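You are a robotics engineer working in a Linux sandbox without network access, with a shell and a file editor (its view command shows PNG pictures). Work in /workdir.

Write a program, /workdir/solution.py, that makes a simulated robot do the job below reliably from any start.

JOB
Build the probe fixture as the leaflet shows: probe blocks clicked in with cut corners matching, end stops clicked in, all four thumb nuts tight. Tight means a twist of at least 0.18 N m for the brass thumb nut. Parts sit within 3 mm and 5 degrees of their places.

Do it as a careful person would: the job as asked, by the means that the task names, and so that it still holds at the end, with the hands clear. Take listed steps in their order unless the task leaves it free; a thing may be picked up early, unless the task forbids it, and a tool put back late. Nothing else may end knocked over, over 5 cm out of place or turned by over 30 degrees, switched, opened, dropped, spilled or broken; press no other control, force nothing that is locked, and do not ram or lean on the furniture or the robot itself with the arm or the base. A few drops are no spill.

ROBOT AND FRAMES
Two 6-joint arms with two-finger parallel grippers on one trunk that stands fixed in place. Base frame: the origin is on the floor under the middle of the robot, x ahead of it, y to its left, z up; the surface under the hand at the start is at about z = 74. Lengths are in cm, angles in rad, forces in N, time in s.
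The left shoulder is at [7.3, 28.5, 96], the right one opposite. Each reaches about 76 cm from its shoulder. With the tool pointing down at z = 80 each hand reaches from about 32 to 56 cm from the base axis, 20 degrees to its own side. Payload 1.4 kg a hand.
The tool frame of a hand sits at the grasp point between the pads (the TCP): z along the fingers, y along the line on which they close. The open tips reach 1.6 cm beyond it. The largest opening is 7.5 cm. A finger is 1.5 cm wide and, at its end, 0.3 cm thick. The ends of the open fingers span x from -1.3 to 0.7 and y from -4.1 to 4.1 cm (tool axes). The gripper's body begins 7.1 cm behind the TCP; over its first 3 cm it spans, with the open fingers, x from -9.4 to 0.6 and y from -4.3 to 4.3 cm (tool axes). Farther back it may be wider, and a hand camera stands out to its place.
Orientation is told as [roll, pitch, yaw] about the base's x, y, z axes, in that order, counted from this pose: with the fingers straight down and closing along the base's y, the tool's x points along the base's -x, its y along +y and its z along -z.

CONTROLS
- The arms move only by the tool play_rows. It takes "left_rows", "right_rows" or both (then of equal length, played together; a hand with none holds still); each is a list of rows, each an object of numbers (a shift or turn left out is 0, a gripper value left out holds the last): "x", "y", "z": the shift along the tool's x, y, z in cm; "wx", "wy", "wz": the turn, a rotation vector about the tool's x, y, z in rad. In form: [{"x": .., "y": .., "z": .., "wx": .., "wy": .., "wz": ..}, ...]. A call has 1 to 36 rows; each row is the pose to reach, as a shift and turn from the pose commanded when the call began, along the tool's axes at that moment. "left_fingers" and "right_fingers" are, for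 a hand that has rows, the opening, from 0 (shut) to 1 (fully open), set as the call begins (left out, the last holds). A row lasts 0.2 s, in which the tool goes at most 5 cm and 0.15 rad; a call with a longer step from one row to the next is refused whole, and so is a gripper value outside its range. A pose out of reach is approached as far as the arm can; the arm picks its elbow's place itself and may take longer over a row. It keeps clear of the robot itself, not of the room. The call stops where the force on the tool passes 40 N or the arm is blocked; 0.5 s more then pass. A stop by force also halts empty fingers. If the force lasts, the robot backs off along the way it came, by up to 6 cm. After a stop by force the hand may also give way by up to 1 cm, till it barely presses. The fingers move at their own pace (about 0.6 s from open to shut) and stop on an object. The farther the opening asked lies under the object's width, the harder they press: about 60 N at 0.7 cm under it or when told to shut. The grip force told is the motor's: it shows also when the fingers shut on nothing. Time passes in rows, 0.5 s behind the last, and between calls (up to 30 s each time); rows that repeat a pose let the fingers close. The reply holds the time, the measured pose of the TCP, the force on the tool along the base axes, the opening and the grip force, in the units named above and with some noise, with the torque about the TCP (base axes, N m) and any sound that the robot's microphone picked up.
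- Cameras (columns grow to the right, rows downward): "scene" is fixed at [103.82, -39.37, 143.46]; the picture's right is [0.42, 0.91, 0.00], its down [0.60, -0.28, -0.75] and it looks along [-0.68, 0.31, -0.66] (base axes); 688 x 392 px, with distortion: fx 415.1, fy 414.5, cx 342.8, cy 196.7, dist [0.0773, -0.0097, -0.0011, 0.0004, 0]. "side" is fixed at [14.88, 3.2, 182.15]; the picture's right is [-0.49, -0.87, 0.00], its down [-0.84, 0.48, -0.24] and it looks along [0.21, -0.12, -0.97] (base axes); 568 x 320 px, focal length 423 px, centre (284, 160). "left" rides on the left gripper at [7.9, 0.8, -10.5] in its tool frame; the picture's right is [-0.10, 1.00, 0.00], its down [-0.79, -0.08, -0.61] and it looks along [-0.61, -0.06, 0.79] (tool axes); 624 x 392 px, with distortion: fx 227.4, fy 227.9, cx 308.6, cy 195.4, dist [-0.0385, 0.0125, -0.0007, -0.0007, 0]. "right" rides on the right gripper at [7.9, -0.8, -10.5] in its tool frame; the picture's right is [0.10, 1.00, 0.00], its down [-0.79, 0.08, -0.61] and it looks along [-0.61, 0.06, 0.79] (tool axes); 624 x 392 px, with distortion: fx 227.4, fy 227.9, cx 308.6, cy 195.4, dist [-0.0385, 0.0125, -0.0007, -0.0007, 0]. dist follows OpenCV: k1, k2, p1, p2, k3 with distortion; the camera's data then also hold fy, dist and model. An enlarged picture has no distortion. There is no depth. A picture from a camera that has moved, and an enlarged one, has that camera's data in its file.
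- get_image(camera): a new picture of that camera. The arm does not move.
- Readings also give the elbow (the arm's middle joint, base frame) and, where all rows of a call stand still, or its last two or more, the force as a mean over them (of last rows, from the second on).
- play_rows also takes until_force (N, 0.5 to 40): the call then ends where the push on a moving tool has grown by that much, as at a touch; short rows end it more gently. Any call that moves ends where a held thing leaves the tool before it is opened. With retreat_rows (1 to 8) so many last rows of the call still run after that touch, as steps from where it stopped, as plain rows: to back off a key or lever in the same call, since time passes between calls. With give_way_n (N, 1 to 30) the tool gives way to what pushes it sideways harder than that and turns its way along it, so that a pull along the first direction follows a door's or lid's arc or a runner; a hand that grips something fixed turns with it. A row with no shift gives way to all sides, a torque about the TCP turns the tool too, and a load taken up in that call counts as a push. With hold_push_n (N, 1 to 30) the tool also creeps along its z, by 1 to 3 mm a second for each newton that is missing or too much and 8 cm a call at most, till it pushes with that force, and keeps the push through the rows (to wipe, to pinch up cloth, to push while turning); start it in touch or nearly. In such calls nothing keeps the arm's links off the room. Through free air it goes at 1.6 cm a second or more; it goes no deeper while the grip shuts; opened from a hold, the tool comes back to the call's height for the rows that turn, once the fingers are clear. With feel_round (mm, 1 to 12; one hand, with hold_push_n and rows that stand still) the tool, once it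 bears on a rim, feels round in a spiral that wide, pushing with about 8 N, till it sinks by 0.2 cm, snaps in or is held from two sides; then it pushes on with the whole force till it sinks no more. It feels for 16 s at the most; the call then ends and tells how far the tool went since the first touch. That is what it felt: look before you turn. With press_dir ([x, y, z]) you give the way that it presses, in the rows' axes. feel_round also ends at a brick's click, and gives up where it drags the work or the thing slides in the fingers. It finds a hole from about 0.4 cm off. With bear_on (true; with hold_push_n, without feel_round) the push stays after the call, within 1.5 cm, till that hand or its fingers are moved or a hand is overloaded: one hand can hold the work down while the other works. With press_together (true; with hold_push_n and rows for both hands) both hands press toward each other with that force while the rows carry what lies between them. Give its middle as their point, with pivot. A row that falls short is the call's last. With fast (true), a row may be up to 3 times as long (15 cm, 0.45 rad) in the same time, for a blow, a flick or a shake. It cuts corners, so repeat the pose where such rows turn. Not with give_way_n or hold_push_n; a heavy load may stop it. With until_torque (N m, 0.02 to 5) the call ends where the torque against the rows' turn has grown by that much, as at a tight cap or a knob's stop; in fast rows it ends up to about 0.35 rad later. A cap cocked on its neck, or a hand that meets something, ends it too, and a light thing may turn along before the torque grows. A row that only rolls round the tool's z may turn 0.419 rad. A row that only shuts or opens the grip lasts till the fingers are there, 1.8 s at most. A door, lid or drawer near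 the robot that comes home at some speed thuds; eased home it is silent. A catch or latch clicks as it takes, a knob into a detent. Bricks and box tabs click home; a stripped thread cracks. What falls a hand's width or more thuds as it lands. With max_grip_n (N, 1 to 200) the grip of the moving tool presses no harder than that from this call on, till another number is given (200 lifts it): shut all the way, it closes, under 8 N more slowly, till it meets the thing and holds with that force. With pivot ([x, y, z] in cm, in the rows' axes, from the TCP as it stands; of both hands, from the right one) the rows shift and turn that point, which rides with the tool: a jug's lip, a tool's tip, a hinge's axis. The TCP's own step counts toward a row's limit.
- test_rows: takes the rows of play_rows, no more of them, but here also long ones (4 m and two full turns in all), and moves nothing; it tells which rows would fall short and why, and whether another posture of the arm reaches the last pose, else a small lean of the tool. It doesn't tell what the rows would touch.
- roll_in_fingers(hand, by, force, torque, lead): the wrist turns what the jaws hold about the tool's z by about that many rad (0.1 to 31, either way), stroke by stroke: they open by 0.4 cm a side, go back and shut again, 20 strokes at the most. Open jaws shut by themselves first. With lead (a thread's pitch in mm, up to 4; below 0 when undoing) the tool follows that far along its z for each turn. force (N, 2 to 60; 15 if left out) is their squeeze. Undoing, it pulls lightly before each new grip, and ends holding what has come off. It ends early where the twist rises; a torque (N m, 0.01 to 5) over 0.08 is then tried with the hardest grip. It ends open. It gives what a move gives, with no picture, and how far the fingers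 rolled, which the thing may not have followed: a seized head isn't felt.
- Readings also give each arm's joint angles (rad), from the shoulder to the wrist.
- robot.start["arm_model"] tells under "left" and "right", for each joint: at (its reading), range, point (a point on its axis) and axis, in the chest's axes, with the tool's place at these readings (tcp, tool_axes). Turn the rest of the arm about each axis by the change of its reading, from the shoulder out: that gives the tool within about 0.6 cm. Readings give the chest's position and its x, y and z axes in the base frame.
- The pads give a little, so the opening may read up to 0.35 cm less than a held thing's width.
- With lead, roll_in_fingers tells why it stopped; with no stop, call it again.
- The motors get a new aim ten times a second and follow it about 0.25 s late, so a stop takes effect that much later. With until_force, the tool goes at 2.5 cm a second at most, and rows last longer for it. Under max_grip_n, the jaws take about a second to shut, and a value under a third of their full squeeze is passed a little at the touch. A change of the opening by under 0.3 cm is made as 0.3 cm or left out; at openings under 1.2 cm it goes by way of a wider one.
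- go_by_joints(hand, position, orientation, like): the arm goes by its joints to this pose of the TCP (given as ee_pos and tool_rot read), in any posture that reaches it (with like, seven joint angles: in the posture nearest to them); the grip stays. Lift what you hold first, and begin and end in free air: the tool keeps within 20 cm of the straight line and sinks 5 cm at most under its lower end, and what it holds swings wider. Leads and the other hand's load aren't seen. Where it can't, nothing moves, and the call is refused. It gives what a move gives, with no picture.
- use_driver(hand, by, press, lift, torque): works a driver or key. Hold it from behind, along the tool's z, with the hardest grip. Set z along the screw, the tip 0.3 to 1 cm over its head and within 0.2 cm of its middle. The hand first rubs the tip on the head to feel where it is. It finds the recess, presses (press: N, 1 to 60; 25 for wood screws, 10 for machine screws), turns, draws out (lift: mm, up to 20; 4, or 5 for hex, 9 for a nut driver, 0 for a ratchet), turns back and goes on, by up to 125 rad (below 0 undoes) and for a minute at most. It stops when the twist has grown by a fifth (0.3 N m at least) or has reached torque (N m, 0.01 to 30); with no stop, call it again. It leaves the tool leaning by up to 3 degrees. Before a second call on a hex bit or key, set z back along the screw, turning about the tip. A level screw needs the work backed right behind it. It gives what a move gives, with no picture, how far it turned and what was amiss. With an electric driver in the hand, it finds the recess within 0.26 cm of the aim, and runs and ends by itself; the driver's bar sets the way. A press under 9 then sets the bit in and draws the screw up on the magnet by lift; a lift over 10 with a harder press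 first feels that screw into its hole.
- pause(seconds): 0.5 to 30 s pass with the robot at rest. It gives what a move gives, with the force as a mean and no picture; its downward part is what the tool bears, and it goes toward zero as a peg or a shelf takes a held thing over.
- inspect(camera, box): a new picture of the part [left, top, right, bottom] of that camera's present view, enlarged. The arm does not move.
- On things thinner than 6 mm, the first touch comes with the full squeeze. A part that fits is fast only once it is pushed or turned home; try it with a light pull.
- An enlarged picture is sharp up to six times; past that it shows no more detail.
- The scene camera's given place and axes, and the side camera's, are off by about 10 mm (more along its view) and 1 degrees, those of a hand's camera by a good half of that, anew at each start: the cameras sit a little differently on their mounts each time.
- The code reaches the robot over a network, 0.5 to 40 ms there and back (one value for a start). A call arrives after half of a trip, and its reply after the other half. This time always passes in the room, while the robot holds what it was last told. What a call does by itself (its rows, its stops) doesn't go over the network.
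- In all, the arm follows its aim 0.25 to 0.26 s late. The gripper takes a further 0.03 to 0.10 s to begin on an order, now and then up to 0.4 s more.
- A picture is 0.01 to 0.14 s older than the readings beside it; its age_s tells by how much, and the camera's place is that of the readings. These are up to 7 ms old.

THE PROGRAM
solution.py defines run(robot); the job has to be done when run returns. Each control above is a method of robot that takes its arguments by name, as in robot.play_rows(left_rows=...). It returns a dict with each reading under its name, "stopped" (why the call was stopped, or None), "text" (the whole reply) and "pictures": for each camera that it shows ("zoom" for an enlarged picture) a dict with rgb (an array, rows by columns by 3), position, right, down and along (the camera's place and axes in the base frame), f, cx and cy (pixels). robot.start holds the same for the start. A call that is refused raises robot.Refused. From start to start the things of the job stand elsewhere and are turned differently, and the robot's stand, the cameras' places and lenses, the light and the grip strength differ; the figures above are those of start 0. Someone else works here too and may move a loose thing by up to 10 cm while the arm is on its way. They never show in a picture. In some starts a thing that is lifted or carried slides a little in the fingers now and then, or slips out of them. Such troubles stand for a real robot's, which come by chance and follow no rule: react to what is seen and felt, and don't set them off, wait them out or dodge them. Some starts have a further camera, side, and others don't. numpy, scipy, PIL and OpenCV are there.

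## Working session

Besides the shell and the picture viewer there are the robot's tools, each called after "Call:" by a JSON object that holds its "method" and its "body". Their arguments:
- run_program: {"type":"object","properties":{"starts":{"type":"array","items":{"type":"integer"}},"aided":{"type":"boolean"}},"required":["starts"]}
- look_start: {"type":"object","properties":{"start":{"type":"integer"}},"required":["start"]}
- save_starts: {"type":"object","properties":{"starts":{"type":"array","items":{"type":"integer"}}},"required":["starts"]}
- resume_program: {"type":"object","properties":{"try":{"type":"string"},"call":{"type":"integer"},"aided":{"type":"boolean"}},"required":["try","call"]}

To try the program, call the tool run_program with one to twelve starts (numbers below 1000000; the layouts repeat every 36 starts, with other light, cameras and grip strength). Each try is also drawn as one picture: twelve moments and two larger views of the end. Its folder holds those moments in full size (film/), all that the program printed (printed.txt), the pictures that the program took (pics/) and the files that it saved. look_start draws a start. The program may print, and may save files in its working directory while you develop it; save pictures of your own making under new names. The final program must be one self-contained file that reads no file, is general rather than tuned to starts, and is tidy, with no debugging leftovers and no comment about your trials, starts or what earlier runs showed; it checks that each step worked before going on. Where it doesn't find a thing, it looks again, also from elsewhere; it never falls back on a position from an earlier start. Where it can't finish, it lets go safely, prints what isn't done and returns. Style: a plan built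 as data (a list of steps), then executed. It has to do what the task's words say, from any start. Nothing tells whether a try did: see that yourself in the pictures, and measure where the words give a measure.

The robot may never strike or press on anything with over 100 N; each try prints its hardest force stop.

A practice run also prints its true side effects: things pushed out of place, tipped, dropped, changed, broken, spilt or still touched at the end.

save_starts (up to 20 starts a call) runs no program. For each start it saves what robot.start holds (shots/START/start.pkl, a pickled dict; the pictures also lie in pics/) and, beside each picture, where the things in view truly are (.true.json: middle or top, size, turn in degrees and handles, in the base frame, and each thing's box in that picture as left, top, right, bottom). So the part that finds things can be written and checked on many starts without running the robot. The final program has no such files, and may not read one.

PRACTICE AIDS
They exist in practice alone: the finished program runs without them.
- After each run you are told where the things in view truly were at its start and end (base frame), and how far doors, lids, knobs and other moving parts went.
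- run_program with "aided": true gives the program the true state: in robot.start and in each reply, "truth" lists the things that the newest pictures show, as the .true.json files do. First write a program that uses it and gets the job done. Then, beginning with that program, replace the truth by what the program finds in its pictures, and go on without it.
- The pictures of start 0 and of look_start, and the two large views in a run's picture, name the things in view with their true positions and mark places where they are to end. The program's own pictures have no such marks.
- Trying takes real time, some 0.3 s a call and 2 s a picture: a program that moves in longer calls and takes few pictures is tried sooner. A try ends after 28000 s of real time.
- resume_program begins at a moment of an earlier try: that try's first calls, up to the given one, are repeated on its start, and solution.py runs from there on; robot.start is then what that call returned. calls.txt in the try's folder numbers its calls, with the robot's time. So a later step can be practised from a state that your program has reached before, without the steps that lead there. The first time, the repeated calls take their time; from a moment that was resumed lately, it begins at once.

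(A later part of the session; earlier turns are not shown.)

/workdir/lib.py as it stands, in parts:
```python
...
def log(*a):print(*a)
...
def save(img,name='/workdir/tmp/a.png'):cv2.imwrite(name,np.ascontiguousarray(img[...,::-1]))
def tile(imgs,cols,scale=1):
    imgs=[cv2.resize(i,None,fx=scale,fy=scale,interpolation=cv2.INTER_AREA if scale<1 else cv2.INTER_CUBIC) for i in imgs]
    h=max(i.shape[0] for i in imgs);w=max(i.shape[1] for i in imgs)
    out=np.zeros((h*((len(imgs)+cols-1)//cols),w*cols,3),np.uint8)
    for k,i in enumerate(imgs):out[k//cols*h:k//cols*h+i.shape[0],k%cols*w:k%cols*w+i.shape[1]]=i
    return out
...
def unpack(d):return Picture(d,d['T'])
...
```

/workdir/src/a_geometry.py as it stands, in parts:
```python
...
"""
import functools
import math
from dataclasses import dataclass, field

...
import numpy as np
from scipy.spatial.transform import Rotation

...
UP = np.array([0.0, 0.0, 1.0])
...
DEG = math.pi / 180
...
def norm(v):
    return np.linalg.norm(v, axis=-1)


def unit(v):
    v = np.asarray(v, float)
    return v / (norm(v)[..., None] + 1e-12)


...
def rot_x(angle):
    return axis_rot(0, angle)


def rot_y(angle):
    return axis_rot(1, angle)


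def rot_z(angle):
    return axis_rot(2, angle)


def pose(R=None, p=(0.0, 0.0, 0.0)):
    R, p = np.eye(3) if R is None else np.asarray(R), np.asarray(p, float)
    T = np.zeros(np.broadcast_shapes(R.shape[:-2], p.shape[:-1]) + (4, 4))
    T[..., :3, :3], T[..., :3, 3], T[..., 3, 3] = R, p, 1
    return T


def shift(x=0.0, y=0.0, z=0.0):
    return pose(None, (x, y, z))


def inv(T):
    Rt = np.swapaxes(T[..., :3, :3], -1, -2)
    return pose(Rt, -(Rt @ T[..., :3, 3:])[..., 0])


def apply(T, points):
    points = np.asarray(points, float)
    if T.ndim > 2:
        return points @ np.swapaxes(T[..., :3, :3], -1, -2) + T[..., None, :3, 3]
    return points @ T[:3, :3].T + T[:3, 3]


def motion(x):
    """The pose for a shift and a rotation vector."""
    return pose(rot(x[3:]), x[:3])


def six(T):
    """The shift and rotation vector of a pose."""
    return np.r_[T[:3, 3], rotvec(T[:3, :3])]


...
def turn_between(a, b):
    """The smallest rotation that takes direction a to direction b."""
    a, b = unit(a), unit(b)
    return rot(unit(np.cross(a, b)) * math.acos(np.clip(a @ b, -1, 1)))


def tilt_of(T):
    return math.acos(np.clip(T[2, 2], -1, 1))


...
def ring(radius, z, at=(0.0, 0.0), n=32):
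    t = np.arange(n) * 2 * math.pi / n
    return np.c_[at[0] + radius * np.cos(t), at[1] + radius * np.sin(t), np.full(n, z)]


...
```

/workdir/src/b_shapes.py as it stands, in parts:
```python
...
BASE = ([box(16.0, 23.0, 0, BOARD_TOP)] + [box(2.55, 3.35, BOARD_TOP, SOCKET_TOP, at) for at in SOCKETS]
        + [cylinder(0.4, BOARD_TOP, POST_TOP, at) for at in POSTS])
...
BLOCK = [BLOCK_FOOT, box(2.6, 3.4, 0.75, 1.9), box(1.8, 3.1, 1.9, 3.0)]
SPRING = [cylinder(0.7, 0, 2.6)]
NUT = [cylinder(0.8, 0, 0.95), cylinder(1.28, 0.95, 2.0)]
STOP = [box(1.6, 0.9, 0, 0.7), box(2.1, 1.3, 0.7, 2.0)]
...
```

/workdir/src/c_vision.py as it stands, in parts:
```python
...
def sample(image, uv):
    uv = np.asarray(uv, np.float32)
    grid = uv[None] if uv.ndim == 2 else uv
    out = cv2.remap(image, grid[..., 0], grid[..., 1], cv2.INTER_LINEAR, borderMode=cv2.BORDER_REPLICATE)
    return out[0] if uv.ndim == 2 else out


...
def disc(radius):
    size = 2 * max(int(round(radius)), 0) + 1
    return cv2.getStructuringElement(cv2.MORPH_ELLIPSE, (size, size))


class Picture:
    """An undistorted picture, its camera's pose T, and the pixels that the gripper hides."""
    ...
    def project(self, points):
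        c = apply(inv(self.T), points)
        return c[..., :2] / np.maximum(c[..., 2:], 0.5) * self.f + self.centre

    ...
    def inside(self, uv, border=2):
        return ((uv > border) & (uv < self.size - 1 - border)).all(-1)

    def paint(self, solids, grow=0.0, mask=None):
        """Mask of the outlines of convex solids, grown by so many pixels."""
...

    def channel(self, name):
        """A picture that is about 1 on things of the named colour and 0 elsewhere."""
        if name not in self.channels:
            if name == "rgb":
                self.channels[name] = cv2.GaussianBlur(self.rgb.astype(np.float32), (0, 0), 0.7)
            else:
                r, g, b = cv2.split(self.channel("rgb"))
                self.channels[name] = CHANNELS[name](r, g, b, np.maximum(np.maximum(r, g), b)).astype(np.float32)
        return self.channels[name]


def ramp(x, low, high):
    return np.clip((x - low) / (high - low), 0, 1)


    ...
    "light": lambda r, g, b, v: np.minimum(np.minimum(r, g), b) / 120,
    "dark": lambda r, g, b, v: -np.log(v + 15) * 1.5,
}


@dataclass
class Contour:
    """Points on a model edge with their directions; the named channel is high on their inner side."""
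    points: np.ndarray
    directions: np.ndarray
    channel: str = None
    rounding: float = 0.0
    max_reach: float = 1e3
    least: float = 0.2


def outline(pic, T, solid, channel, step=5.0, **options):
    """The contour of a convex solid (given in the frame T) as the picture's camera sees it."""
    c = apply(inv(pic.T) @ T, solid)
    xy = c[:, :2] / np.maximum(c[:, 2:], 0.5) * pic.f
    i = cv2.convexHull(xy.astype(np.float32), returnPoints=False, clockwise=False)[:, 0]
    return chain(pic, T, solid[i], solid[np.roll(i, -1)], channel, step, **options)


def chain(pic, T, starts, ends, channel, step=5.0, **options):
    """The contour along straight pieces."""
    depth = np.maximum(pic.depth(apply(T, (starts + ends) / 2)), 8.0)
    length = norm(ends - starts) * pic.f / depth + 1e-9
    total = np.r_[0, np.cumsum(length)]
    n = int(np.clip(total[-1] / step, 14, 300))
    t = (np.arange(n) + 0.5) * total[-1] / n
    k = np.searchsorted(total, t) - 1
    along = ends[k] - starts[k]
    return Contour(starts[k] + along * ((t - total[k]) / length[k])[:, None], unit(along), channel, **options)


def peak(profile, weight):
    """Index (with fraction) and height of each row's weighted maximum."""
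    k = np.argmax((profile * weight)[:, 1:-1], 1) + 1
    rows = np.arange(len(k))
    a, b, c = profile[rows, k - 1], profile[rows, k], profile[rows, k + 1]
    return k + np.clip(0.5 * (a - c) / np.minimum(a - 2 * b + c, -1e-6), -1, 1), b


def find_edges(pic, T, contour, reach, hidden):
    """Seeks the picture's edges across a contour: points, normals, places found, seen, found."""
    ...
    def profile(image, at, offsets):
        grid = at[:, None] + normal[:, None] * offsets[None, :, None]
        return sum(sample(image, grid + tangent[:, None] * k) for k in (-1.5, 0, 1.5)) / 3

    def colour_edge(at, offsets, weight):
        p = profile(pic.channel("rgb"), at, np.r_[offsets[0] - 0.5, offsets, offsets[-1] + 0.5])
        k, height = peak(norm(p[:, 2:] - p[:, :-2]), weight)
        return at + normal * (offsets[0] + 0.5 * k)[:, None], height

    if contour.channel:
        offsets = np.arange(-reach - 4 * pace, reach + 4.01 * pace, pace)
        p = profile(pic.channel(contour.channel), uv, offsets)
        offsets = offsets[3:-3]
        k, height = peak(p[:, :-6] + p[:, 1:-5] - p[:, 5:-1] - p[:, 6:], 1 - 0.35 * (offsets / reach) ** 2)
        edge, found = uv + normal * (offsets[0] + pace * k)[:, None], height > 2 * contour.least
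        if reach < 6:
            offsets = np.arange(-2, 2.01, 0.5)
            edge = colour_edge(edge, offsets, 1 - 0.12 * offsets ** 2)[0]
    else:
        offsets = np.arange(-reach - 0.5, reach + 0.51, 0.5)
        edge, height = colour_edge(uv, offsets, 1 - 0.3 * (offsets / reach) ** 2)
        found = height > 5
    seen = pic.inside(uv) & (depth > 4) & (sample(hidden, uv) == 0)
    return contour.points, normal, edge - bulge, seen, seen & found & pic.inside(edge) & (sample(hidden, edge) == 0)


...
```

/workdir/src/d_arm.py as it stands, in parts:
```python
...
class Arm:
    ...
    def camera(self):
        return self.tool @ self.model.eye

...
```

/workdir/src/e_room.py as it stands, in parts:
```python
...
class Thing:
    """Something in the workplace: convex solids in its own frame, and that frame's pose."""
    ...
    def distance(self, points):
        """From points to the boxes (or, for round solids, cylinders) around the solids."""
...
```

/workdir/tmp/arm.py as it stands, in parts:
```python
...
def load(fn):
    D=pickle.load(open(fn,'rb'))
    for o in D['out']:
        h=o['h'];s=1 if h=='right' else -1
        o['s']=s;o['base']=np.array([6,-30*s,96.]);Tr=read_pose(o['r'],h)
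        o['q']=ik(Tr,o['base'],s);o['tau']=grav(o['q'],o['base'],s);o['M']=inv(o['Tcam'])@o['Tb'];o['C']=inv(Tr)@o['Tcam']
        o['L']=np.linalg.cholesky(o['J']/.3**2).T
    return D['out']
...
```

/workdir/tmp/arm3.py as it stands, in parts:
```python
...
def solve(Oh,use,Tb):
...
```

View /workdir/tmp/a.png

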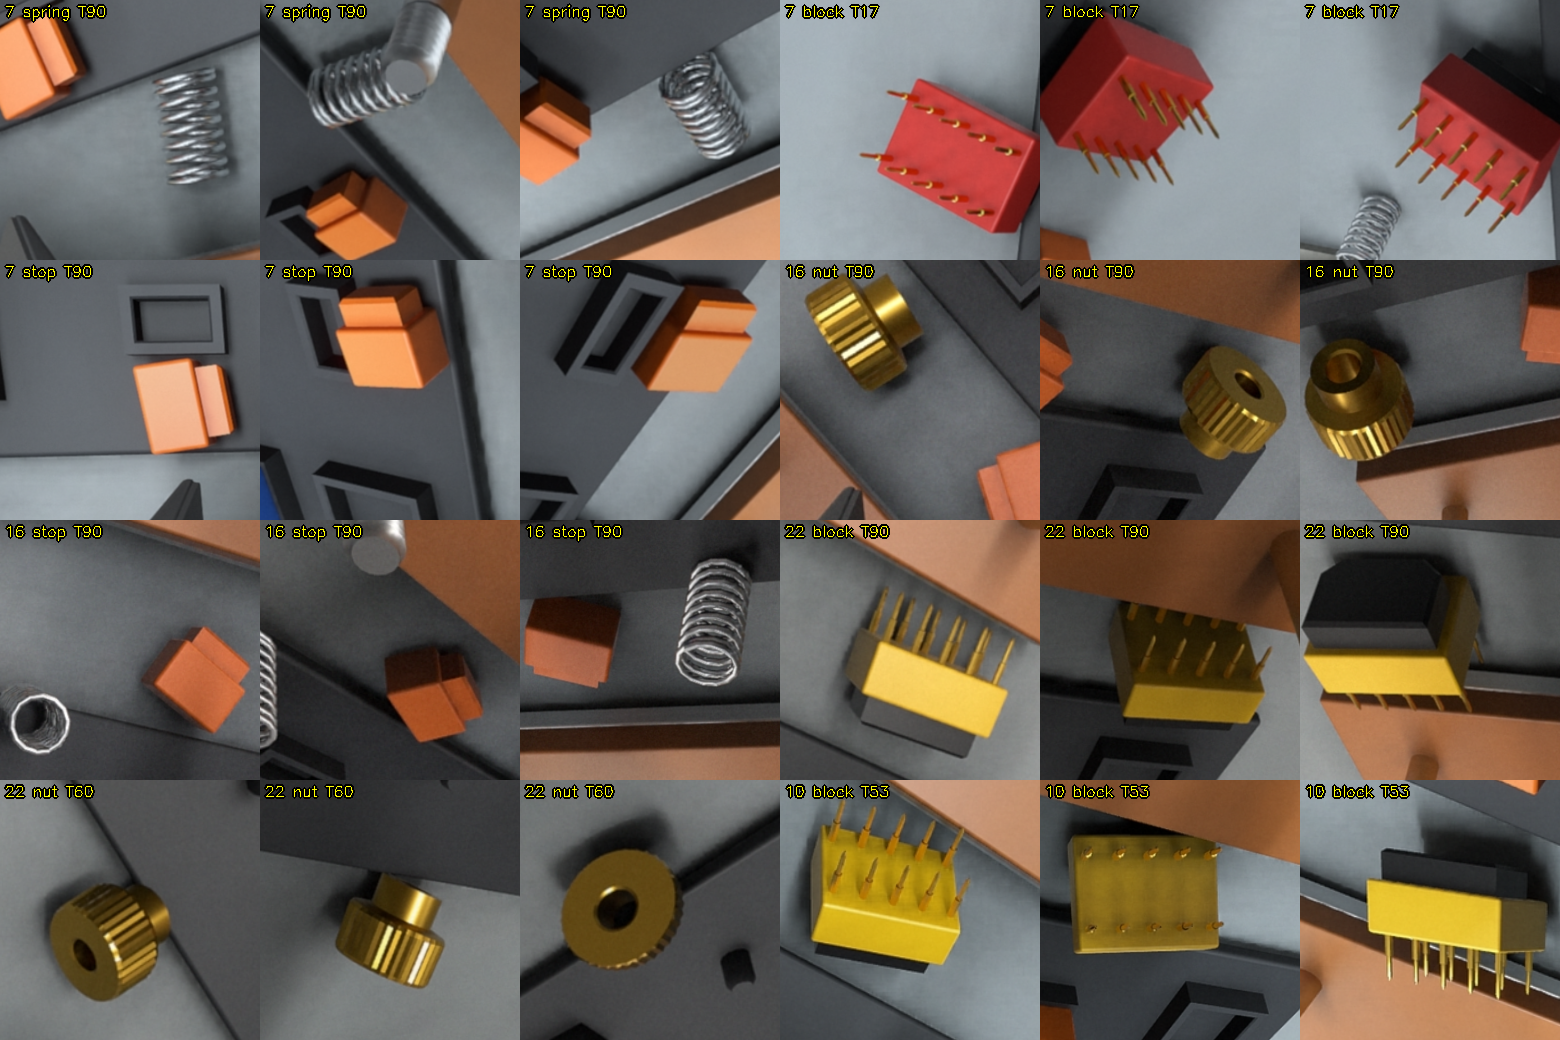

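```bash
cd /workdir && python3 - <<'E'
s=open('src/c_vision.py').read()
s=s.replace('''    def channel(self, name):''','''    def closeup(self, point, span):
        """The square of this width around a point, seen head-on at a fixed number of pixels to the cm."""
        way = point - self.T[:3, 3]
        T = pose(turn_between(self.T[:3, 2], way) @ self.T[:3, :3], self.T[:3, 3])
        n, f = int(span * CLOSEUP_SCALE), CLOSEUP_SCALE * max(norm(way), 5.0)
        crop = Picture({"rgb": np.zeros((n, n, 3), np.uint8), "f": f, "cx": n / 2, "cy": n / 2}, T)
        uv = self.project(T[:3, 3] + 20 * crop.rays(np.stack(np.meshgrid(np.arange(n), np.arange(n)), -1)))
        crop.rgb = sample(cv2.GaussianBlur(self.rgb, (0, 0), max(0.35 * self.f / f, 0.1)), uv)
        crop.hidden = sample(self.hidden, uv) | ~self.inside(uv, 0)
        return crop

    def moved(self, pixels):
        """The same picture with its optical centre shifted."""
        twin = copy.copy(self)
        twin.centre = self.centre + pixels
        return twin

    def channel(self, name):''')
s=s.replace('''def ramp(x, low, high):
    return np.clip((x - low) / (high - low), 0, 1)
''','''CLOSEUP_SCALE = 30


def ramp(x, low, high):
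    return np.clip((x - low) / (high - low), 0, 1)


def wiry(r, g, b, v, scale=CLOSEUP_SCALE):
    """High where a picture with so many pixels to the cm is dense with thin grey lines."""
    grey = (r + g + b) / 3
    high, low = (cv2.morphologyEx(grey, op, disc(0.14 * scale)) for op in (cv2.MORPH_CLOSE, cv2.MORPH_OPEN))
    lines = ramp((high - low) / (high + 40), 0.10, 0.26)
    lines = cv2.morphologyEx(cv2.morphologyEx(lines, cv2.MORPH_CLOSE, disc(0.2 * scale)), cv2.MORPH_OPEN, disc(0.1 * scale))
    return cv2.GaussianBlur(lines, (0, 0), 0.04 * scale)


def blackish(r, g, b, v):
    """High where the picture is grey and much darker than the things around."""
    return ramp(v / (cv2.blur(cv2.dilate(v, np.ones((15, 15))), (61, 61)) + 10), 0.5, 0.22) \\
        * ramp((v - np.minimum(np.minimum(r, g), b)) / (v + 20), 0.4, 0.25)
''')
s=s.replace('''    "dark": lambda r, g, b, v: -np.log(v + 15) * 1.5,
''','''    "dark": lambda r, g, b, v: -np.log(v + 15) * 1.5,
    "brass": lambda r, g, b, v: ramp((r - b) / (v + 20), 0.12, 0.40) * ramp((g - b) / (np.abs(r - b) + 6), 0.25, 0.45),
    "wire": wiry,
    "black": blackish,
''')
a=s.index('@dataclass\nclass Fit:')
s=s[:a]+'''@dataclass
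class Fit:
    T: np.ndarray
    information: np.ndarray
    matched: float
    count: int
    pics: list


def fit_pose(pics, contours, T, spread, reaches, hidden=None, centre=None, play=1e-3):
    """Moves the pose T till the model's contours lie on the pictures' edges.

    spread holds the prior's deviations about `centre` (T if left out) in the model's axes, or its
    information matrix; reaches the search distances in pixels, one a round.  Each picture may
    shift by about `play` pixels.
    """
    centre = T if centre is None else centre
    prior = np.eye(6 + 2 * len(pics)) / play ** 2
    prior[:6, :6] = np.diag(1 / np.square(spread)) if np.ndim(spread) == 1 else spread
    hidden = hidden or [pic.hidden for pic in pics]
    shifts = np.zeros((len(pics), 2))
    for reach in reaches:
        edges, seen = [], 0
        for k, (pic, mask) in enumerate(zip(pics, hidden)):
            found_here = [(np.zeros((0, 3)), np.zeros((0, 2)), np.zeros((0, 2)))]
            for contour in contours(pic, T):
                if reach <= contour.max_reach and len(contour.points):
                    points, normal, edge, visible, found = find_edges(pic.moved(shifts[k]), T, contour, reach, mask)
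                    found_here.append((points[found], normal[found], edge[found]))
                    seen += visible.sum() if contour.channel else found.sum()
            edges.append([np.concatenate(column) for column in zip(*found_here)])
        if sum(len(e[0]) for e in edges) < 8:
            return Fit(T, np.zeros((6, 6)), 0.0, 0, pics)
        for scale in (reach / 2, reach / 4, reach / 5):
            rows, errors = [], []
            for k, (pic, (points, normal, edge)) in enumerate(zip(pics, edges)):
                M = inv(pic.T) @ T
                c = apply(M, points)
                xy = c[:, :2] / c[:, 2:]
                errors.append(((xy * pic.f + pic.centre + shifts[k] - edge) * normal).sum(1))
                slope = (np.c_[normal, -(normal * xy).sum(1)] * pic.f / c[:, 2:]) @ M[:3, :3]
                rows.append(np.c_[slope, np.cross(points, slope), np.kron(np.eye(len(pics))[k], normal)])
            J, error, scale = np.concatenate(rows), np.concatenate(errors), max(scale, 0.6)
            weight = 1 / (1 + (error / scale) ** 2) ** 2 / (1.5 * scale) ** 2
            information = (J.T * weight) @ J
            state = np.r_[six(inv(centre) @ T), shifts.ravel()]
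            step = np.linalg.solve(information + prior, -J.T @ (weight * error) - prior @ state)
            T, shifts = T @ motion(step[:6]), shifts + step[6:].reshape(-1, 2)
    count = int((np.abs(error + J @ step) < 1.3).sum())
    return Fit(T, information[:6, :6], count / max(seen, 1), count, [pic.moved(s) for pic, s in zip(pics, shifts)])
'''
s=s.replace('''    max_reach: float = 1e3
    least: float = 0.2
''','''    max_reach: float = 1e3
    least: float = 0.2

    def only(self, keep, **changes):
        return replace(self, points=self.points[keep], directions=self.directions[keep], **changes)
''')
s=s.replace('''        if reach < 6:
            offsets''','''        if reach < 6 and contour.channel != "wire":
            offsets''')
open('src/c_vision.py','w').write(s)
s=open('src/a_geometry.py').read()
s=s.replace('import functools\n','import copy\nimport functools\nimport itertools\n').replace('dataclass, field','dataclass, field, replace').replace('from scipy.spatial.transform','from scipy.spatial import ConvexHull\nfrom scipy.spatial.transform')
s+='''

class Hull:
    """The planes, sharp edges and evenly spread surface points of a convex solid."""
    known = {}

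    @classmethod
    def of(cls, solid):
        key = solid.tobytes()
        return cls.known.get(key) or cls.known.setdefault(key, cls(solid))

    def __init__(self, solid):
        hull = ConvexHull(solid)
        self.planes = np.unique(hull.equations.round(6), axis=0)
        i, k = np.nonzero(((hull.equations[:, None, :3] * hull.equations[hull.neighbors, :3]).sum(-1) < 0.5)
                          & (hull.neighbors > np.arange(len(hull.neighbors))[:, None]))
        self.edges = solid[np.stack([hull.simplices[i, (k + 1) % 3], hull.simplices[i, (k + 2) % 3]], 1)]
        self.sides = np.stack([hull.equations[i], hull.equations[hull.neighbors[i, k]]], 1)
        a, b, c = np.swapaxes(solid[hull.simplices], 0, 1)
        areas = np.cumsum(norm(np.cross(b - a, c - a))) / 2
        n = np.arange(1500)
        facet = np.searchsorted(areas, (n + 0.5) / len(n) * areas[-1])
        u, v = np.sqrt(n * 0.7548777 % 1)[:, None], (n * 0.5698403 % 1)[:, None]
        self.points = (1 - u) * a[facet] + u * (1 - v) * b[facet] + u * v * c[facet]
        self.normals = hull.equations[facet, :3] * areas[-1] / len(n)

    def hides(self, eye, points):
        """Whether the solid lies between the eye and each of the points."""
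        a = points @ self.planes[:, :3].T + self.planes[:, 3] + 0.015
        b = self.planes[:, :3] @ eye + self.planes[:, 3] + 0.015
        t = a / np.where(a == b, 1e-9, a - b)
        return np.where(a > 0, np.where(b > 0, 2, t), 0).max(-1) < np.where((a <= 0) & (b > 0), t, 1).min(-1)
'''
open('src/a_geometry.py','w').write(s)
E
cat > src/g_parts.py <<'E'


# ---------------------------------------------------------------- the loose parts and how they lie

@dataclass(eq=False)
class Kind:
    """A kind of part.  Its frame has the origin under its middle and z up, as it is to be fitted."""
    name: str
    solids: list
    colours: list           # for each solid: its channel, or None if it doesn't show as a surface
    rounding: float         # radius of the main solid's edges
    lookalikes: list        # turns about the main solid's middle that leave it looking the same
    alike: int              # how many equal turns about z give the same part; 0 for a round one
    main: int = 1

    @property
    def colour(self):
        return self.colours[self.main]

    @property
    def middle(self):
        return (self.solids[self.main].min(0) + self.solids[self.main].max(0)) / 2

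    @property
    def corners(self):
        return np.concatenate(self.solids)

    @functools.cached_property
    def attitudes(self):
        """Orientations, spread over all there are, in which the coloured solids look different."""
        shown = np.concatenate([s for s, c in zip(self.solids, self.colours) if c == self.colour]) - self.middle
        ways = sorted((w for w in itertools.product((0, 1, -1), repeat=3) if any(w)), key=lambda w: np.abs(w).sum())
        probes = unit(np.array(ways) + [0.3, 0.1, 0.2])
        turns, shapes = [], np.zeros((1, len(probes)))
        for way, yaw in itertools.product(ways, np.arange(24) * 15 * DEG):
            R = rot_z(yaw) @ turn_between(np.add(way, [1e-6, 0, 0]), UP)
            shape = (shown @ R.T @ probes.T).max(0)
            if np.abs(shapes - shape).max(1).min() > 0.12:
                turns.append(R)
                shapes = np.r_[shapes, shape[None]]
        return np.array(turns)


HALF_TURNS = [np.eye(3), rot_z(math.pi), rot_x(math.pi), rot_y(math.pi)]
BLOCKS = [Kind(colour + " probe block", BLOCK, ["black", colour, None], 0.08, HALF_TURNS, 1)
          for colour in ("green", "blue", "yellow", "red")]
SPRINGS = Kind("spring", SPRING, ["wire"], 0.0, [np.eye(3)], 0, main=0)
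NUTS = Kind("thumb nut", NUT, ["brass", "brass"], 0.12, [np.eye(3), rot_x(math.pi)], 0)
STOPS = Kind("end stop", STOP, ["orange", "orange"], 0.08, [rot_x(k * math.pi / 2) for k in range(4)], 2)


@dataclass(eq=False)
class Part(Thing):
    kind: Kind = None
    keyed: bool = False     # whether a block's cut corners have been seen
    done: bool = False

    @property
    def middle(self):
        return apply(self.T, self.kind.middle)


def shrunk(solid, by):
    """A box or cylinder with its faces moved inward."""
    middle, half = (solid.min(0) + solid.max(0)) / 2, np.ptp(solid, axis=0) / 2
    return middle + (solid - middle) * (half - by) / half


def covered(pic, T, points, things):
    """Which of the points (in the frame T) the things hide from the picture's camera."""
    hidden = np.zeros(len(points), bool)
    sight = np.linspace(T[:3, 3], pic.T[:3, 3], 16)
    for thing in things:
        eye, local, line = (apply(inv(thing.T), p) for p in (pic.T[:3, 3], apply(T, points), sight))
        for solid in thing.solids:
            if norm(np.maximum(np.maximum(solid.min(0) - line, line - solid.max(0)), 0)).min() < 3.2:
                hidden |= Hull.of(solid).hides(eye, local)
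    return hidden


def part_contours(kind, things=()):
    """A function that gives the visible edges of a part of this kind, in the frame of its middle."""
    solids = [solid - kind.middle for solid in kind.solids]
    shown = [(solid, colour) for solid, colour in zip(solids, kind.colours) if colour]

    def contours(pic, T):
        eye, found = apply(inv(T), pic.T[:3, 3]), []
        for solid, colour in shown:
            rounding = kind.rounding if solid is solids[kind.main] else 0.0
            rim = outline(pic, T, shrunk(solid, rounding), colour.replace("black", "dark"), 4.0, rounding=rounding)
            edges = [rim]
            sharp = Hull.of(solid).edges[(Hull.of(solid).sides @ np.r_[eye, 1] > 0.2 * norm(eye)).all(1)]
            if len(sharp) and colour == kind.colour != "wire":
                edges.append(chain(pic, T, sharp[:, 0], sharp[:, 1], None, 6.0, max_reach=3))
            for edge in edges:
                drop = covered(pic, T, edge.points, things)
                for other, other_colour in shown:
                    if other is not solid:
                        beyond = 6 * unit(edge.points - eye) * (other_colour == colour and edge is rim)
                        drop |= Hull.of(other).hides(eye, edge.points + beyond)
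                found.append(edge.only(~drop))
        return found

    return contours


def agreement(kind, pics, T, things=(), colours=None):
    """For each picture: the area (cm^2) that shows the colours that the part at T would, and the area in view."""
    sums = np.zeros((len(pics), 2))
    for k, pic in enumerate(pics):
        eye = apply(inv(T), pic.T[:3, 3])
        for solid, colour in zip(kind.solids, kind.colours):
            if colour and colour in (colours or [colour]):
                hull = Hull.of(solid)
                area = hull.normals @ unit(eye - kind.middle)
                points, area = hull.points[area > 0], area[area > 0]
                uv = pic.project(apply(T, points))
                seen = pic.inside(uv, 0) & (sample(pic.hidden, uv) == 0) & ~covered(pic, T, points, things)
                for other, other_colour in zip(kind.solids, kind.colours):
                    if other is not solid and other_colour:
                        seen &= ~Hull.of(other).hides(eye, points)
                sums[k] += (area * seen) @ sample(pic.channel(colour), uv), area @ seen
    return sums


def meeting_point(pics, rays, guess):
    """The point nearest to the cameras' rays (with the guess as a weak prior), and how far they miss it."""
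    across = [np.eye(3) - np.outer(ray, ray) for ray in unit(rays)]
    A = sum(across) + np.diag([1e-4, 1e-4, 0.02])
    point = guess + np.linalg.solve(A, sum(P @ (pic.T[:3, 3] - guess) for P, pic in zip(across, pics)))
    return point, max(norm(P @ (pic.T[:3, 3] - point)) for P, pic in zip(across, pics))


def rough_poses(kind, pics, guess, things, count):
    """The likeliest poses (of the middle) for a part near the guess, by matching its outline's area."""
    shown = [s - kind.middle for s, c in zip(kind.solids, kind.colours) if c == kind.colour]
    others = [solid for thing in things if getattr(thing, "like", None) in (kind.colour, "any") for solid in thing.placed()]
    results, maps = [], []
    for pic in pics:
        value = (pic.channel(kind.colour) - 0.5) * (pic.hidden == 0)
        value = np.where(pic.paint(others) > 0, np.minimum(value, 0), value).astype(np.float32)
        n = len(value) // 3
        small = Picture({"rgb": np.zeros((44, 44, 3), np.uint8), "f": pic.f / 3, "cx": 22, "cy": 22}, pic.T)
        maps.append((cv2.resize(value[:3 * n, :3 * n], (n, n), interpolation=cv2.INTER_AREA), small))
    for R in kind.attitudes:
        placed, rays, score = [guess + solid @ R.T for solid in shown], [], 0.0
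        for pic, (value, small) in zip(pics, maps):
            match = cv2.matchTemplate(value, small.paint(placed).astype(np.float32), cv2.TM_CCORR)
            match = match * (3 / CLOSEUP_SCALE) ** 2
            away = (np.arange(len(match)) - (len(match) - 1) / 2) * 3 / CLOSEUP_SCALE
            _, best, _, (u, v) = cv2.minMaxLoc(match - 0.05 * (away ** 2 + away[:, None] ** 2))
            rays.append(pic.rays(pic.centre + away[[u, v]] * CLOSEUP_SCALE))
            score += best
        point, miss = meeting_point(pics, np.array(rays), guess)
        results.append((score - 2 * max(miss - 0.2, 0), pose(R, point)))
    results.sort(key=lambda result: -result[0])
    return [T for _, T in results[:count]]


def resting_gap(kind, T, things):
    """How far the part at T floats over (above 0) or sinks into (below 0) the table and the things."""
    points = apply(T, np.concatenate([kind.corners] + [Hull.of(solid).points[::12] for solid in kind.solids]))
    return min([points[:, 2].min()] + [Thing("", t.solids[:1], t.T).distance(points).min() for t in things
                                       if t.name in ("tray", "base", "plate")])


def find_pose(kind, pics, guess, things):
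    """The pose of a part near the guess, from close-ups; also how well it matches, and its area score."""
    to_middle, play = shift(*kind.middle), 0.12 * CLOSEUP_SCALE if len(pics) > 1 else 1e-3
    contours = part_contours(kind, [thing for thing in things if thing.name in ("tray", "base")])
    spread = [0.6, 0.6, 0.6, 0.3, 0.3, 0.3]

    def judged(fit):
        T = fit.T @ inv(to_middle)
        area, seen = agreement(kind, fit.pics, T, things).sum(0)
        misfit = max(abs(resting_gap(kind, T, things)) - 0.3, 0)
        return area - 0.5 * seen + 2.5 * fit.matched - 3 * misfit, fit

    best = max((judged(fit_pose(pics, contours, T, spread, (12, 8, 5, 3), play=play))
                for T in rough_poses(kind, pics, guess, things, 5)), key=lambda result: result[0])
    twins = [judged(fit_pose(pics, contours, best[1].T @ pose(R), spread, (5, 3, 2), play=play)) for R in kind.lookalikes]
    score, fit = max(twins, key=lambda result: result[0])
    T = fit.T @ inv(to_middle)
    area, seen = agreement(kind, fit.pics, T, things, [kind.colour]).sum(0)
    return T, fit, score, area / max(seen, 1e-3)
E
cat > tmp/tparts.py <<'E'
exec(open('lib.py').read())
import time
def kind_of(n):
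    for k in BLOCKS:
        if k.name==n:return k
    return SPRINGS if 'spring' in n else NUTS if 'nut' in n else STOPS
base=Thing('base',BASE,np.eye(4));base.like='any'
ims=[]
for s in map(int,sys.argv[1:]):
    M=pickle.load(open(f'runs/014_start{s}/meas.pkl','rb'))[10:]
    for k in range(len(M)//3):
        m=M[3*k];kind=kind_of(m['what']);P=[unpack(x) for x in M[3*k:3*k+3]]
        X=m['X']+{7:[-1,-2,0],16:[-.7,-2,0],22:[-.5,-1,0]}.get(s,0)
        C=[p.closeup(X,9) for p in (P[0],P[2])]
        t=time.time();T,fit,score,fill=find_pose(kind,C,X,[base]);t=time.time()-t
        print(s,kind.name,len(kind.attitudes),'tilt',m['truth']['tilt'],round(tilt_of(T)/DEG),'z',round(m['X'][2],1),apply(T,kind.corners)[:,2].min().round(2),'d',(apply(T,kind.middle)-m['X']).round(1),f'm{fit.matched:.2f} s{score:.1f} f{fill:.2f} t{t:.1f}')
        for p in fit.pics:
            im=p.rgb.copy()
            for c in part_contours(kind,[base])(p,fit.T):
                for u in p.project(apply(fit.T,c.points)) if len(c.points) else []:cv2.circle(im,(int(u[0]*8),int(u[1]*8)),6,(0,255,255) if c.channel else (255,0,255),-1,cv2.LINE_AA,3)
            u=p.project(fit.T[:3,3]).clip(85,184).astype(int);ims.append(im[u[1]-85:u[1]+85,u[0]-85:u[0]+85])
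save(tile(ims,10))
E
rm -f tmp/a.png; OMP_NUM_THREADS=1 python3 tmp/tparts.py 7 16 22 10
```

```text
7 spring 61 tilt 90 59 z 0.7 -0.32 d [-1.5  0.3  0.2] m0.52 s3.8 f0.83 t0.2
7 red probe block 156 tilt 17 17 z 1.9 -0.14 d [-1.3  0.4 -0.3] m0.84 s9.7 f0.89 t0.3
7 yellow probe block 156 tilt 16 56 z 1.9 -0.59 d [-1.3  0.3 -0.4] m0.26 s5.1 f0.88 t0.3
7 end stop 312 tilt 90 73 z 1.3 0.22 d [-1.   0.5  0.1] m0.52 s4.2 f0.83 t0.4
7 spring 61 tilt 0 2 z 1.3 -0.31 d [-1.2  0.3 -0.3] m0.61 s2.1 f0.59 t0.1
7 thumb nut 106 tilt 0 79 z 1.0 0.01 d [-1.5  0.   0.4] m0.51 s4.6 f0.80 t0.3
7 end stop 312 tilt 0 1 z 1.8 0.61 d [-1.3 -5.1  0.2] m0.87 s4.8 f0.95 t0.4
7 blue probe block 156 tilt 0 2 z 2.3 0.59 d [-1.3  0.4 -0.3] m0.85 s9.1 f0.91 t0.3
16 thumb nut 106 tilt 90 92 z 1.3 0.03 d [ 1.5 -0.3  0. ] m0.37 s4.9 f0.87 t0.3
16 end stop 312 tilt 90 86 z 0.6 -0.9 d [ 1.8 -0.2 -0.2] m0.41 s2.5 f0.85 t0.3
16 spring 61 tilt 0 8 z 2.0 0.4 d [ 1.9 -0.3 -0.2] m0.65 s3.2 f0.78 t0.1
16 thumb nut 106 tilt 0 20 z 1.7 -0.12 d [ 2.1 -0.1 -0.2] m0.76 s6.4 f0.90 t0.2
16 end stop 312 tilt 0 94 z 1.8 0.68 d [ 1.6 -0.3 -0. ] m0.46 s2.9 f0.86 t0.3
16 red probe block 156 tilt 0 2 z 2.3 0.7 d [ 1.7 -0.4 -0.2] m0.57 s8.2 f0.91 t0.3
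16 yellow probe block 156 tilt 0 1 z 1.5 -0.11 d [ 1.9 -0.  -0.3] m0.79 s10.2 f0.96 t0.3
22 yellow probe block 156 tilt 90 59 z 1.3 -0.06 d [0.7 0.1 0.3] m0.32 s4.7 f0.77 t0.3
22 thumb nut 106 tilt 60 58 z 1.2 0.35 d [ 0.2 -1.   0.6] m0.81 s6.7 f0.92 t0.2
22 spring 61 tilt 0 7 z 1.3 -0.32 d [ 0.4  0.3 -0.2] m0.47 s2.4 f0.72 t0.1
22 thumb nut 106 tilt 0 81 z 1.0 0.11 d [ 0.4 -0.5  0.4] m0.38 s2.1 f0.61 t0.2
22 end stop 312 tilt 0 0 z 1.8 0.83 d [ 0.5 -0.2  0.4] m0.85 s3.7 f0.90 t0.3
22 red probe block 156 tilt 0 42 z 2.3 0.53 d [ 0.4 -0.2  0.1] m0.58 s7.6 f0.85 t0.3
10 yellow probe block 156 tilt 53 48 z 1.7 -0.07 d [-0.7  0.  -0.1] m0.59 s8.9 f0.95 t0.3
10 spring 61 tilt 0 2 z 2.0 0.44 d [-0.7  0.1 -0.2] m0.67 s2.9 f0.79 t0.1
10 thumb nut 106 tilt 0 83 z 1.0 -0.35 d [-0.7  0.1 -0. ] m0.35 s1.9 f0.61 t0.2
10 end stop 312 tilt 0 1 z 1.8 0.68 d [-0.7  0.1  0.2] m0.86 s4.1 f0.90 t0.3
10 red probe block 156 tilt 0 2 z 2.3 0.74 d [-0.7  0.1 -0.2] m0.87 s8.8 f0.91 t0.2
```

View /workdir/tmp/a.png

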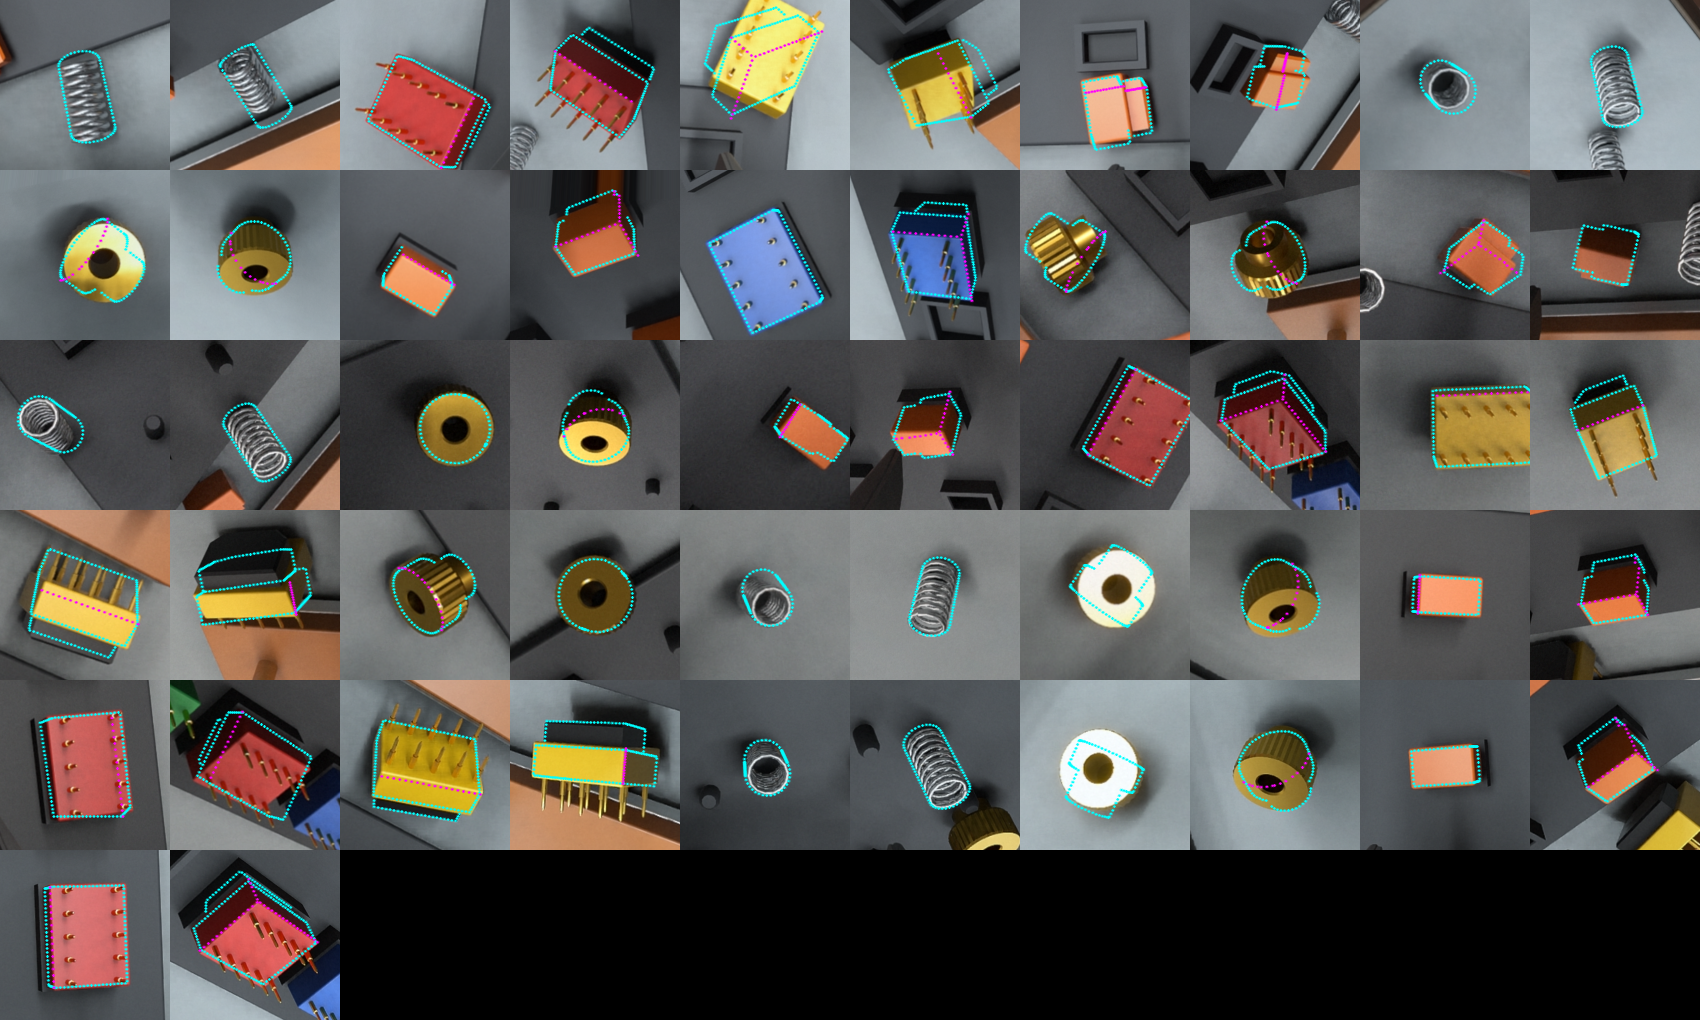

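```bash
cd /workdir && python3 - <<'E'
s=open('src/c_vision.py').read()
old=s[s.index('    if contour.channel:\n        offsets = np.arange(-reach - 4'):s.index('        if reach < 6 and contour')]
new='''    if contour.channel:
        offsets = np.arange(-reach - 4 * pace, reach + 4.01 * pace, pace)
        p = profile(pic.channel(contour.channel), uv, offsets)
        fall = (p[:, :-6] + p[:, 1:-5] - p[:, 5:-1] - p[:, 6:]) / 2
        if contour.glossy:
            p = profile(pic.channel("rgb"), uv, offsets)
            glare = ramp(p[:, :-6].min(-1), 150, 220) * ramp((p[:, 1:-5] - p[:, 5:-1]).max(-1), 5, 40)
            fall = np.maximum(fall, 0.7 * glare)
        offsets = offsets[3:-3]
        k, height = peak(fall, 1 - 0.35 * (offsets / reach) ** 2)
        edge, found = uv + normal * (offsets[0] + pace * k)[:, None], height > contour.least
'''
s=s.replace(old,new).replace('''    least: float = 0.2

''','''    least: float = 0.2
    glossy: bool = False    # whether glare may turn the inner side white

''')
s=s.replace('''    "brass": lambda r, g, b, v: ramp((r - b) / (v + 20), 0.12, 0.40) * ramp((g - b) / (np.abs(r - b) + 6), 0.25, 0.45),''',
'''    "brass": lambda r, g, b, v: np.maximum(
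        ramp((r - b) / (v + 20), 0.12, 0.40) * ramp((g - b) / (np.abs(r - b) + 6), 0.25, 0.45),
        ramp(g, 225, 248) * (0.5 + ramp(r - b, 5, 40) / 2)),''')
open('src/c_vision.py','w').write(s)

s=open('src/g_parts.py').read()
s=s.replace('''    main: int = 1

''','''    main: int = 1
    bore: float = 0.0       # radius of a hole along z

''')
s=s.replace("rot_x(math.pi)], 0)\nSTOPS","rot_x(math.pi)], 0, bore=0.42)\nSTOPS")
s=s.replace('''colour.replace("black", "dark"), 4.0, rounding=rounding)''','''colour.replace("black", "dark"), 4.0, rounding=rounding,
                          glossy=colour != "wire")''')
s=s.replace('''                found.append(edge.only(~drop))
''','''                found.append(edge.only(~drop))
        for z in (-kind.middle[2], kind.corners[:, 2].max() - kind.middle[2]):
            if kind.bore and (eye[2] - z) * np.sign(z) > 0.3 * norm(eye):
                found.append(outline(pic, T, ring(kind.bore, z - 0.05 * np.sign(z)), "dark", 3.0, max_reach=8))
''')
a=s.index('    results.sort(');b=s.index('def resting_gap')
s=s[:a]+'''    return [T for _, T in sorted(results, key=lambda result: -result[0])]


def resting_side(T):
    """The axis of the frame T (with its sign) that points most nearly up, and the angle that it leans by."""
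    k = np.argmax(np.abs(T[2, :3]))
    return np.eye(3)[k] * np.sign(T[2, k]), math.acos(min(abs(T[2, k]), 1))


def levelled(T, up):
    """The pose T, tipped about its origin till its direction `up` is upright."""
    return pose(turn_between(T[:3, :3] @ up, UP) @ T[:3, :3], T[:3, 3])


def prior_of(T, across, upward, tilt, yaw):
    """Information, in the axes of T, for these deviations in the room's level and upright directions."""
    R = np.kron(np.eye(2), T[:3, :3])
    return R.T @ np.diag(1 / np.square([across, across, upward, tilt, tilt, yaw])) @ R


'''+s[b:]
s=s.replace('def rough_poses(kind, pics, guess, things, count):','def rough_poses(kind, pics, guess, things):').replace("The likeliest poses (of the middle) for a part near the guess, by matching its outline's area.","Poses (of the middle) for a part near the guess, those first whose outlines cover its colour best.")
a=s.index('    spread = [0.6, 0.6, 0.6, 0.3')
s=s[:a]+'''
    def judged(T, level, reaches):
        prior = prior_of(T, 0.6, 0.6, 0.002 if level else 0.1, 0.1)
        fit = fit_pose(pics, contours, T, prior, reaches, play=play)
        area, seen = agreement(kind, fit.pics, fit.T @ inv(to_middle), things).sum(0)
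        misfit = max(abs(resting_gap(kind, fit.T @ inv(to_middle), things)) - 0.3, 0)
        return area - 0.4 * seen + 6 * fit.matched - 3 * misfit + (0.7 if level else 0), level, fit

    starts, sides = [], []
    for T in rough_poses(kind, pics, guess, things):
        side, lean = resting_side(T)
        side = tuple(side) if lean < 0.01 else "leaning"
        if sides.count(side) < (3 if side == "leaning" else 1 + (len(sides) < 4)):
            sides.append(side)
            starts.append((T, side != "leaning"))
    results = sorted((judged(T, level, (10, 6, 3)) for T, level in starts), key=lambda result: -result[0])
    results += [judged(fit.T, False, (8, 5, 3)) for _, level, fit in results[:2]]
    results.sort(key=lambda result: -result[0])
    finalists = [next(r for r in results if r[1] == level) for level in (True, False)]
    score, level, fit = max((judged(fit.T @ pose(R), level, (4, 2.5)) for _, level, fit in finalists
                             for R in kind.lookalikes), key=lambda result: result[0])
    T = fit.T @ inv(to_middle)
    area, seen = agreement(kind, fit.pics, T, things, [kind.colour]).sum(0)
    return T, fit, score, area / max(seen, 1e-3)
'''
open('src/g_parts.py','w').write(s)
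s=open('tmp/tparts.py').read()
s=s.replace("{7:[-1,-2,0],16:[-.7,-2,0],22:[-.5,-1,0]}.get(s,0)","{7:[-1.3,.3,0],16:[1.8,-.2,0],22:[.4,0,0],10:[-.7,0,0]}.get(s,0)")
s=s.replace("        print(s,kind.name,len(kind.attitudes),'tilt'","        print(s,kind.name.split()[0],'tilt'")
open('tmp/tparts.py','w').write(s)
E
rm -f tmp/a.png; OMP_NUM_THREADS=1 python3 tmp/tparts.py 7 16 22 10
```

```text
7 spring tilt 90 90 z 0.7 0.12 d [-1.5  0.3  0.1] m0.54 s7.1 f0.84 t0.2
7 red tilt 17 17 z 1.9 -0.16 d [-1.3  0.4 -0.3] m0.82 s14.5 f0.89 t0.5
7 yellow tilt 16 14 z 1.9 -0.22 d [-1.3  0.6 -0.4] m0.94 s16.0 f0.99 t0.5
7 end tilt 90 90 z 1.3 0.35 d [-0.9  0.5 -0.3] m0.63 s8.3 f0.83 t0.5
7 spring tilt 0 0 z 1.3 -0.12 d [-1.3  0.2 -0.1] m0.32 s3.8 f0.59 t0.1
7 thumb tilt 0 0 z 1.0 0.2 d [-1.4  0.2  0.7] m0.65 s9.5 f0.83 t0.3
7 end tilt 0 0 z 1.8 0.54 d [-1.3  0.4  0.1] m0.88 s7.9 f0.73 t0.4
7 blue tilt 0 2 z 2.3 0.55 d [-1.3  0.4 -0.4] m0.80 s13.8 f0.91 t0.4
16 thumb tilt 90 90 z 1.3 -0.04 d [ 1.9  0.1 -0.1] m0.68 s10.6 f0.96 t0.3
16 end tilt 90 90 z 0.6 -0.48 d [ 2.1 -0.3 -0.4] m0.57 s8.1 f0.89 t0.4
16 spring tilt 0 0 z 2.0 0.17 d [ 2.  -0.  -0.5] m0.49 s6.4 f0.83 t0.1
16 thumb tilt 0 0 z 1.7 0.44 d [ 1.9 -0.2  0.2] m0.71 s10.1 f0.88 t0.3
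16 end tilt 0 0 z 1.8 0.53 d [ 2.  -0.2  0.1] m0.81 s9.1 f0.92 t0.4
16 red tilt 0 0 z 2.3 0.75 d [ 1.8 -0.4 -0.2] m0.82 s14.5 f0.93 t0.3
16 yellow tilt 0 0 z 1.5 -0.07 d [ 1.9 -0.1 -0.2] m0.82 s16.0 f0.96 t0.3
22 yellow tilt 90 90 z 1.3 0.11 d [ 0.6 -0.5  0.1] m0.57 s10.8 f0.91 t0.4
22 thumb tilt 60 58 z 1.2 0.36 d [ 0.1 -1.   0.6] m0.86 s10.9 f0.92 t0.3
22 spring tilt 0 0 z 1.3 -0.21 d [ 0.3  0.2 -0.2] m0.37 s4.7 f0.69 t0.1
22 thumb tilt 0 0 z 1.0 0.14 d [ 0.4 -0.2  0.6] m0.76 s9.5 f0.77 t0.3
22 end tilt 0 0 z 1.8 0.85 d [ 0.5 -0.2  0.4] m0.85 s8.1 f0.90 t0.4
22 red tilt 0 0 z 2.3 1.19 d [ 0.5 -0.5  0.2] m0.66 s11.5 f0.89 t0.3
10 yellow tilt 53 49 z 1.7 -0.1 d [-0.7 -0.  -0.1] m0.67 s13.2 f0.95 t0.3
10 spring tilt 0 2 z 2.0 0.47 d [-0.7  0.1 -0.2] m0.69 s5.9 f0.78 t0.1
10 thumb tilt 0 0 z 1.0 -0.01 d [-0.7  0.1  0.5] m0.69 s8.6 f0.73 t0.3
10 end tilt 0 0 z 1.8 0.68 d [-0.7  0.1  0.2] m0.86 s8.6 f0.90 t0.5
10 red tilt 0 0 z 2.3 0.81 d [-0.7  0.1 -0.2] m0.89 s14.4 f0.92 t0.4
```

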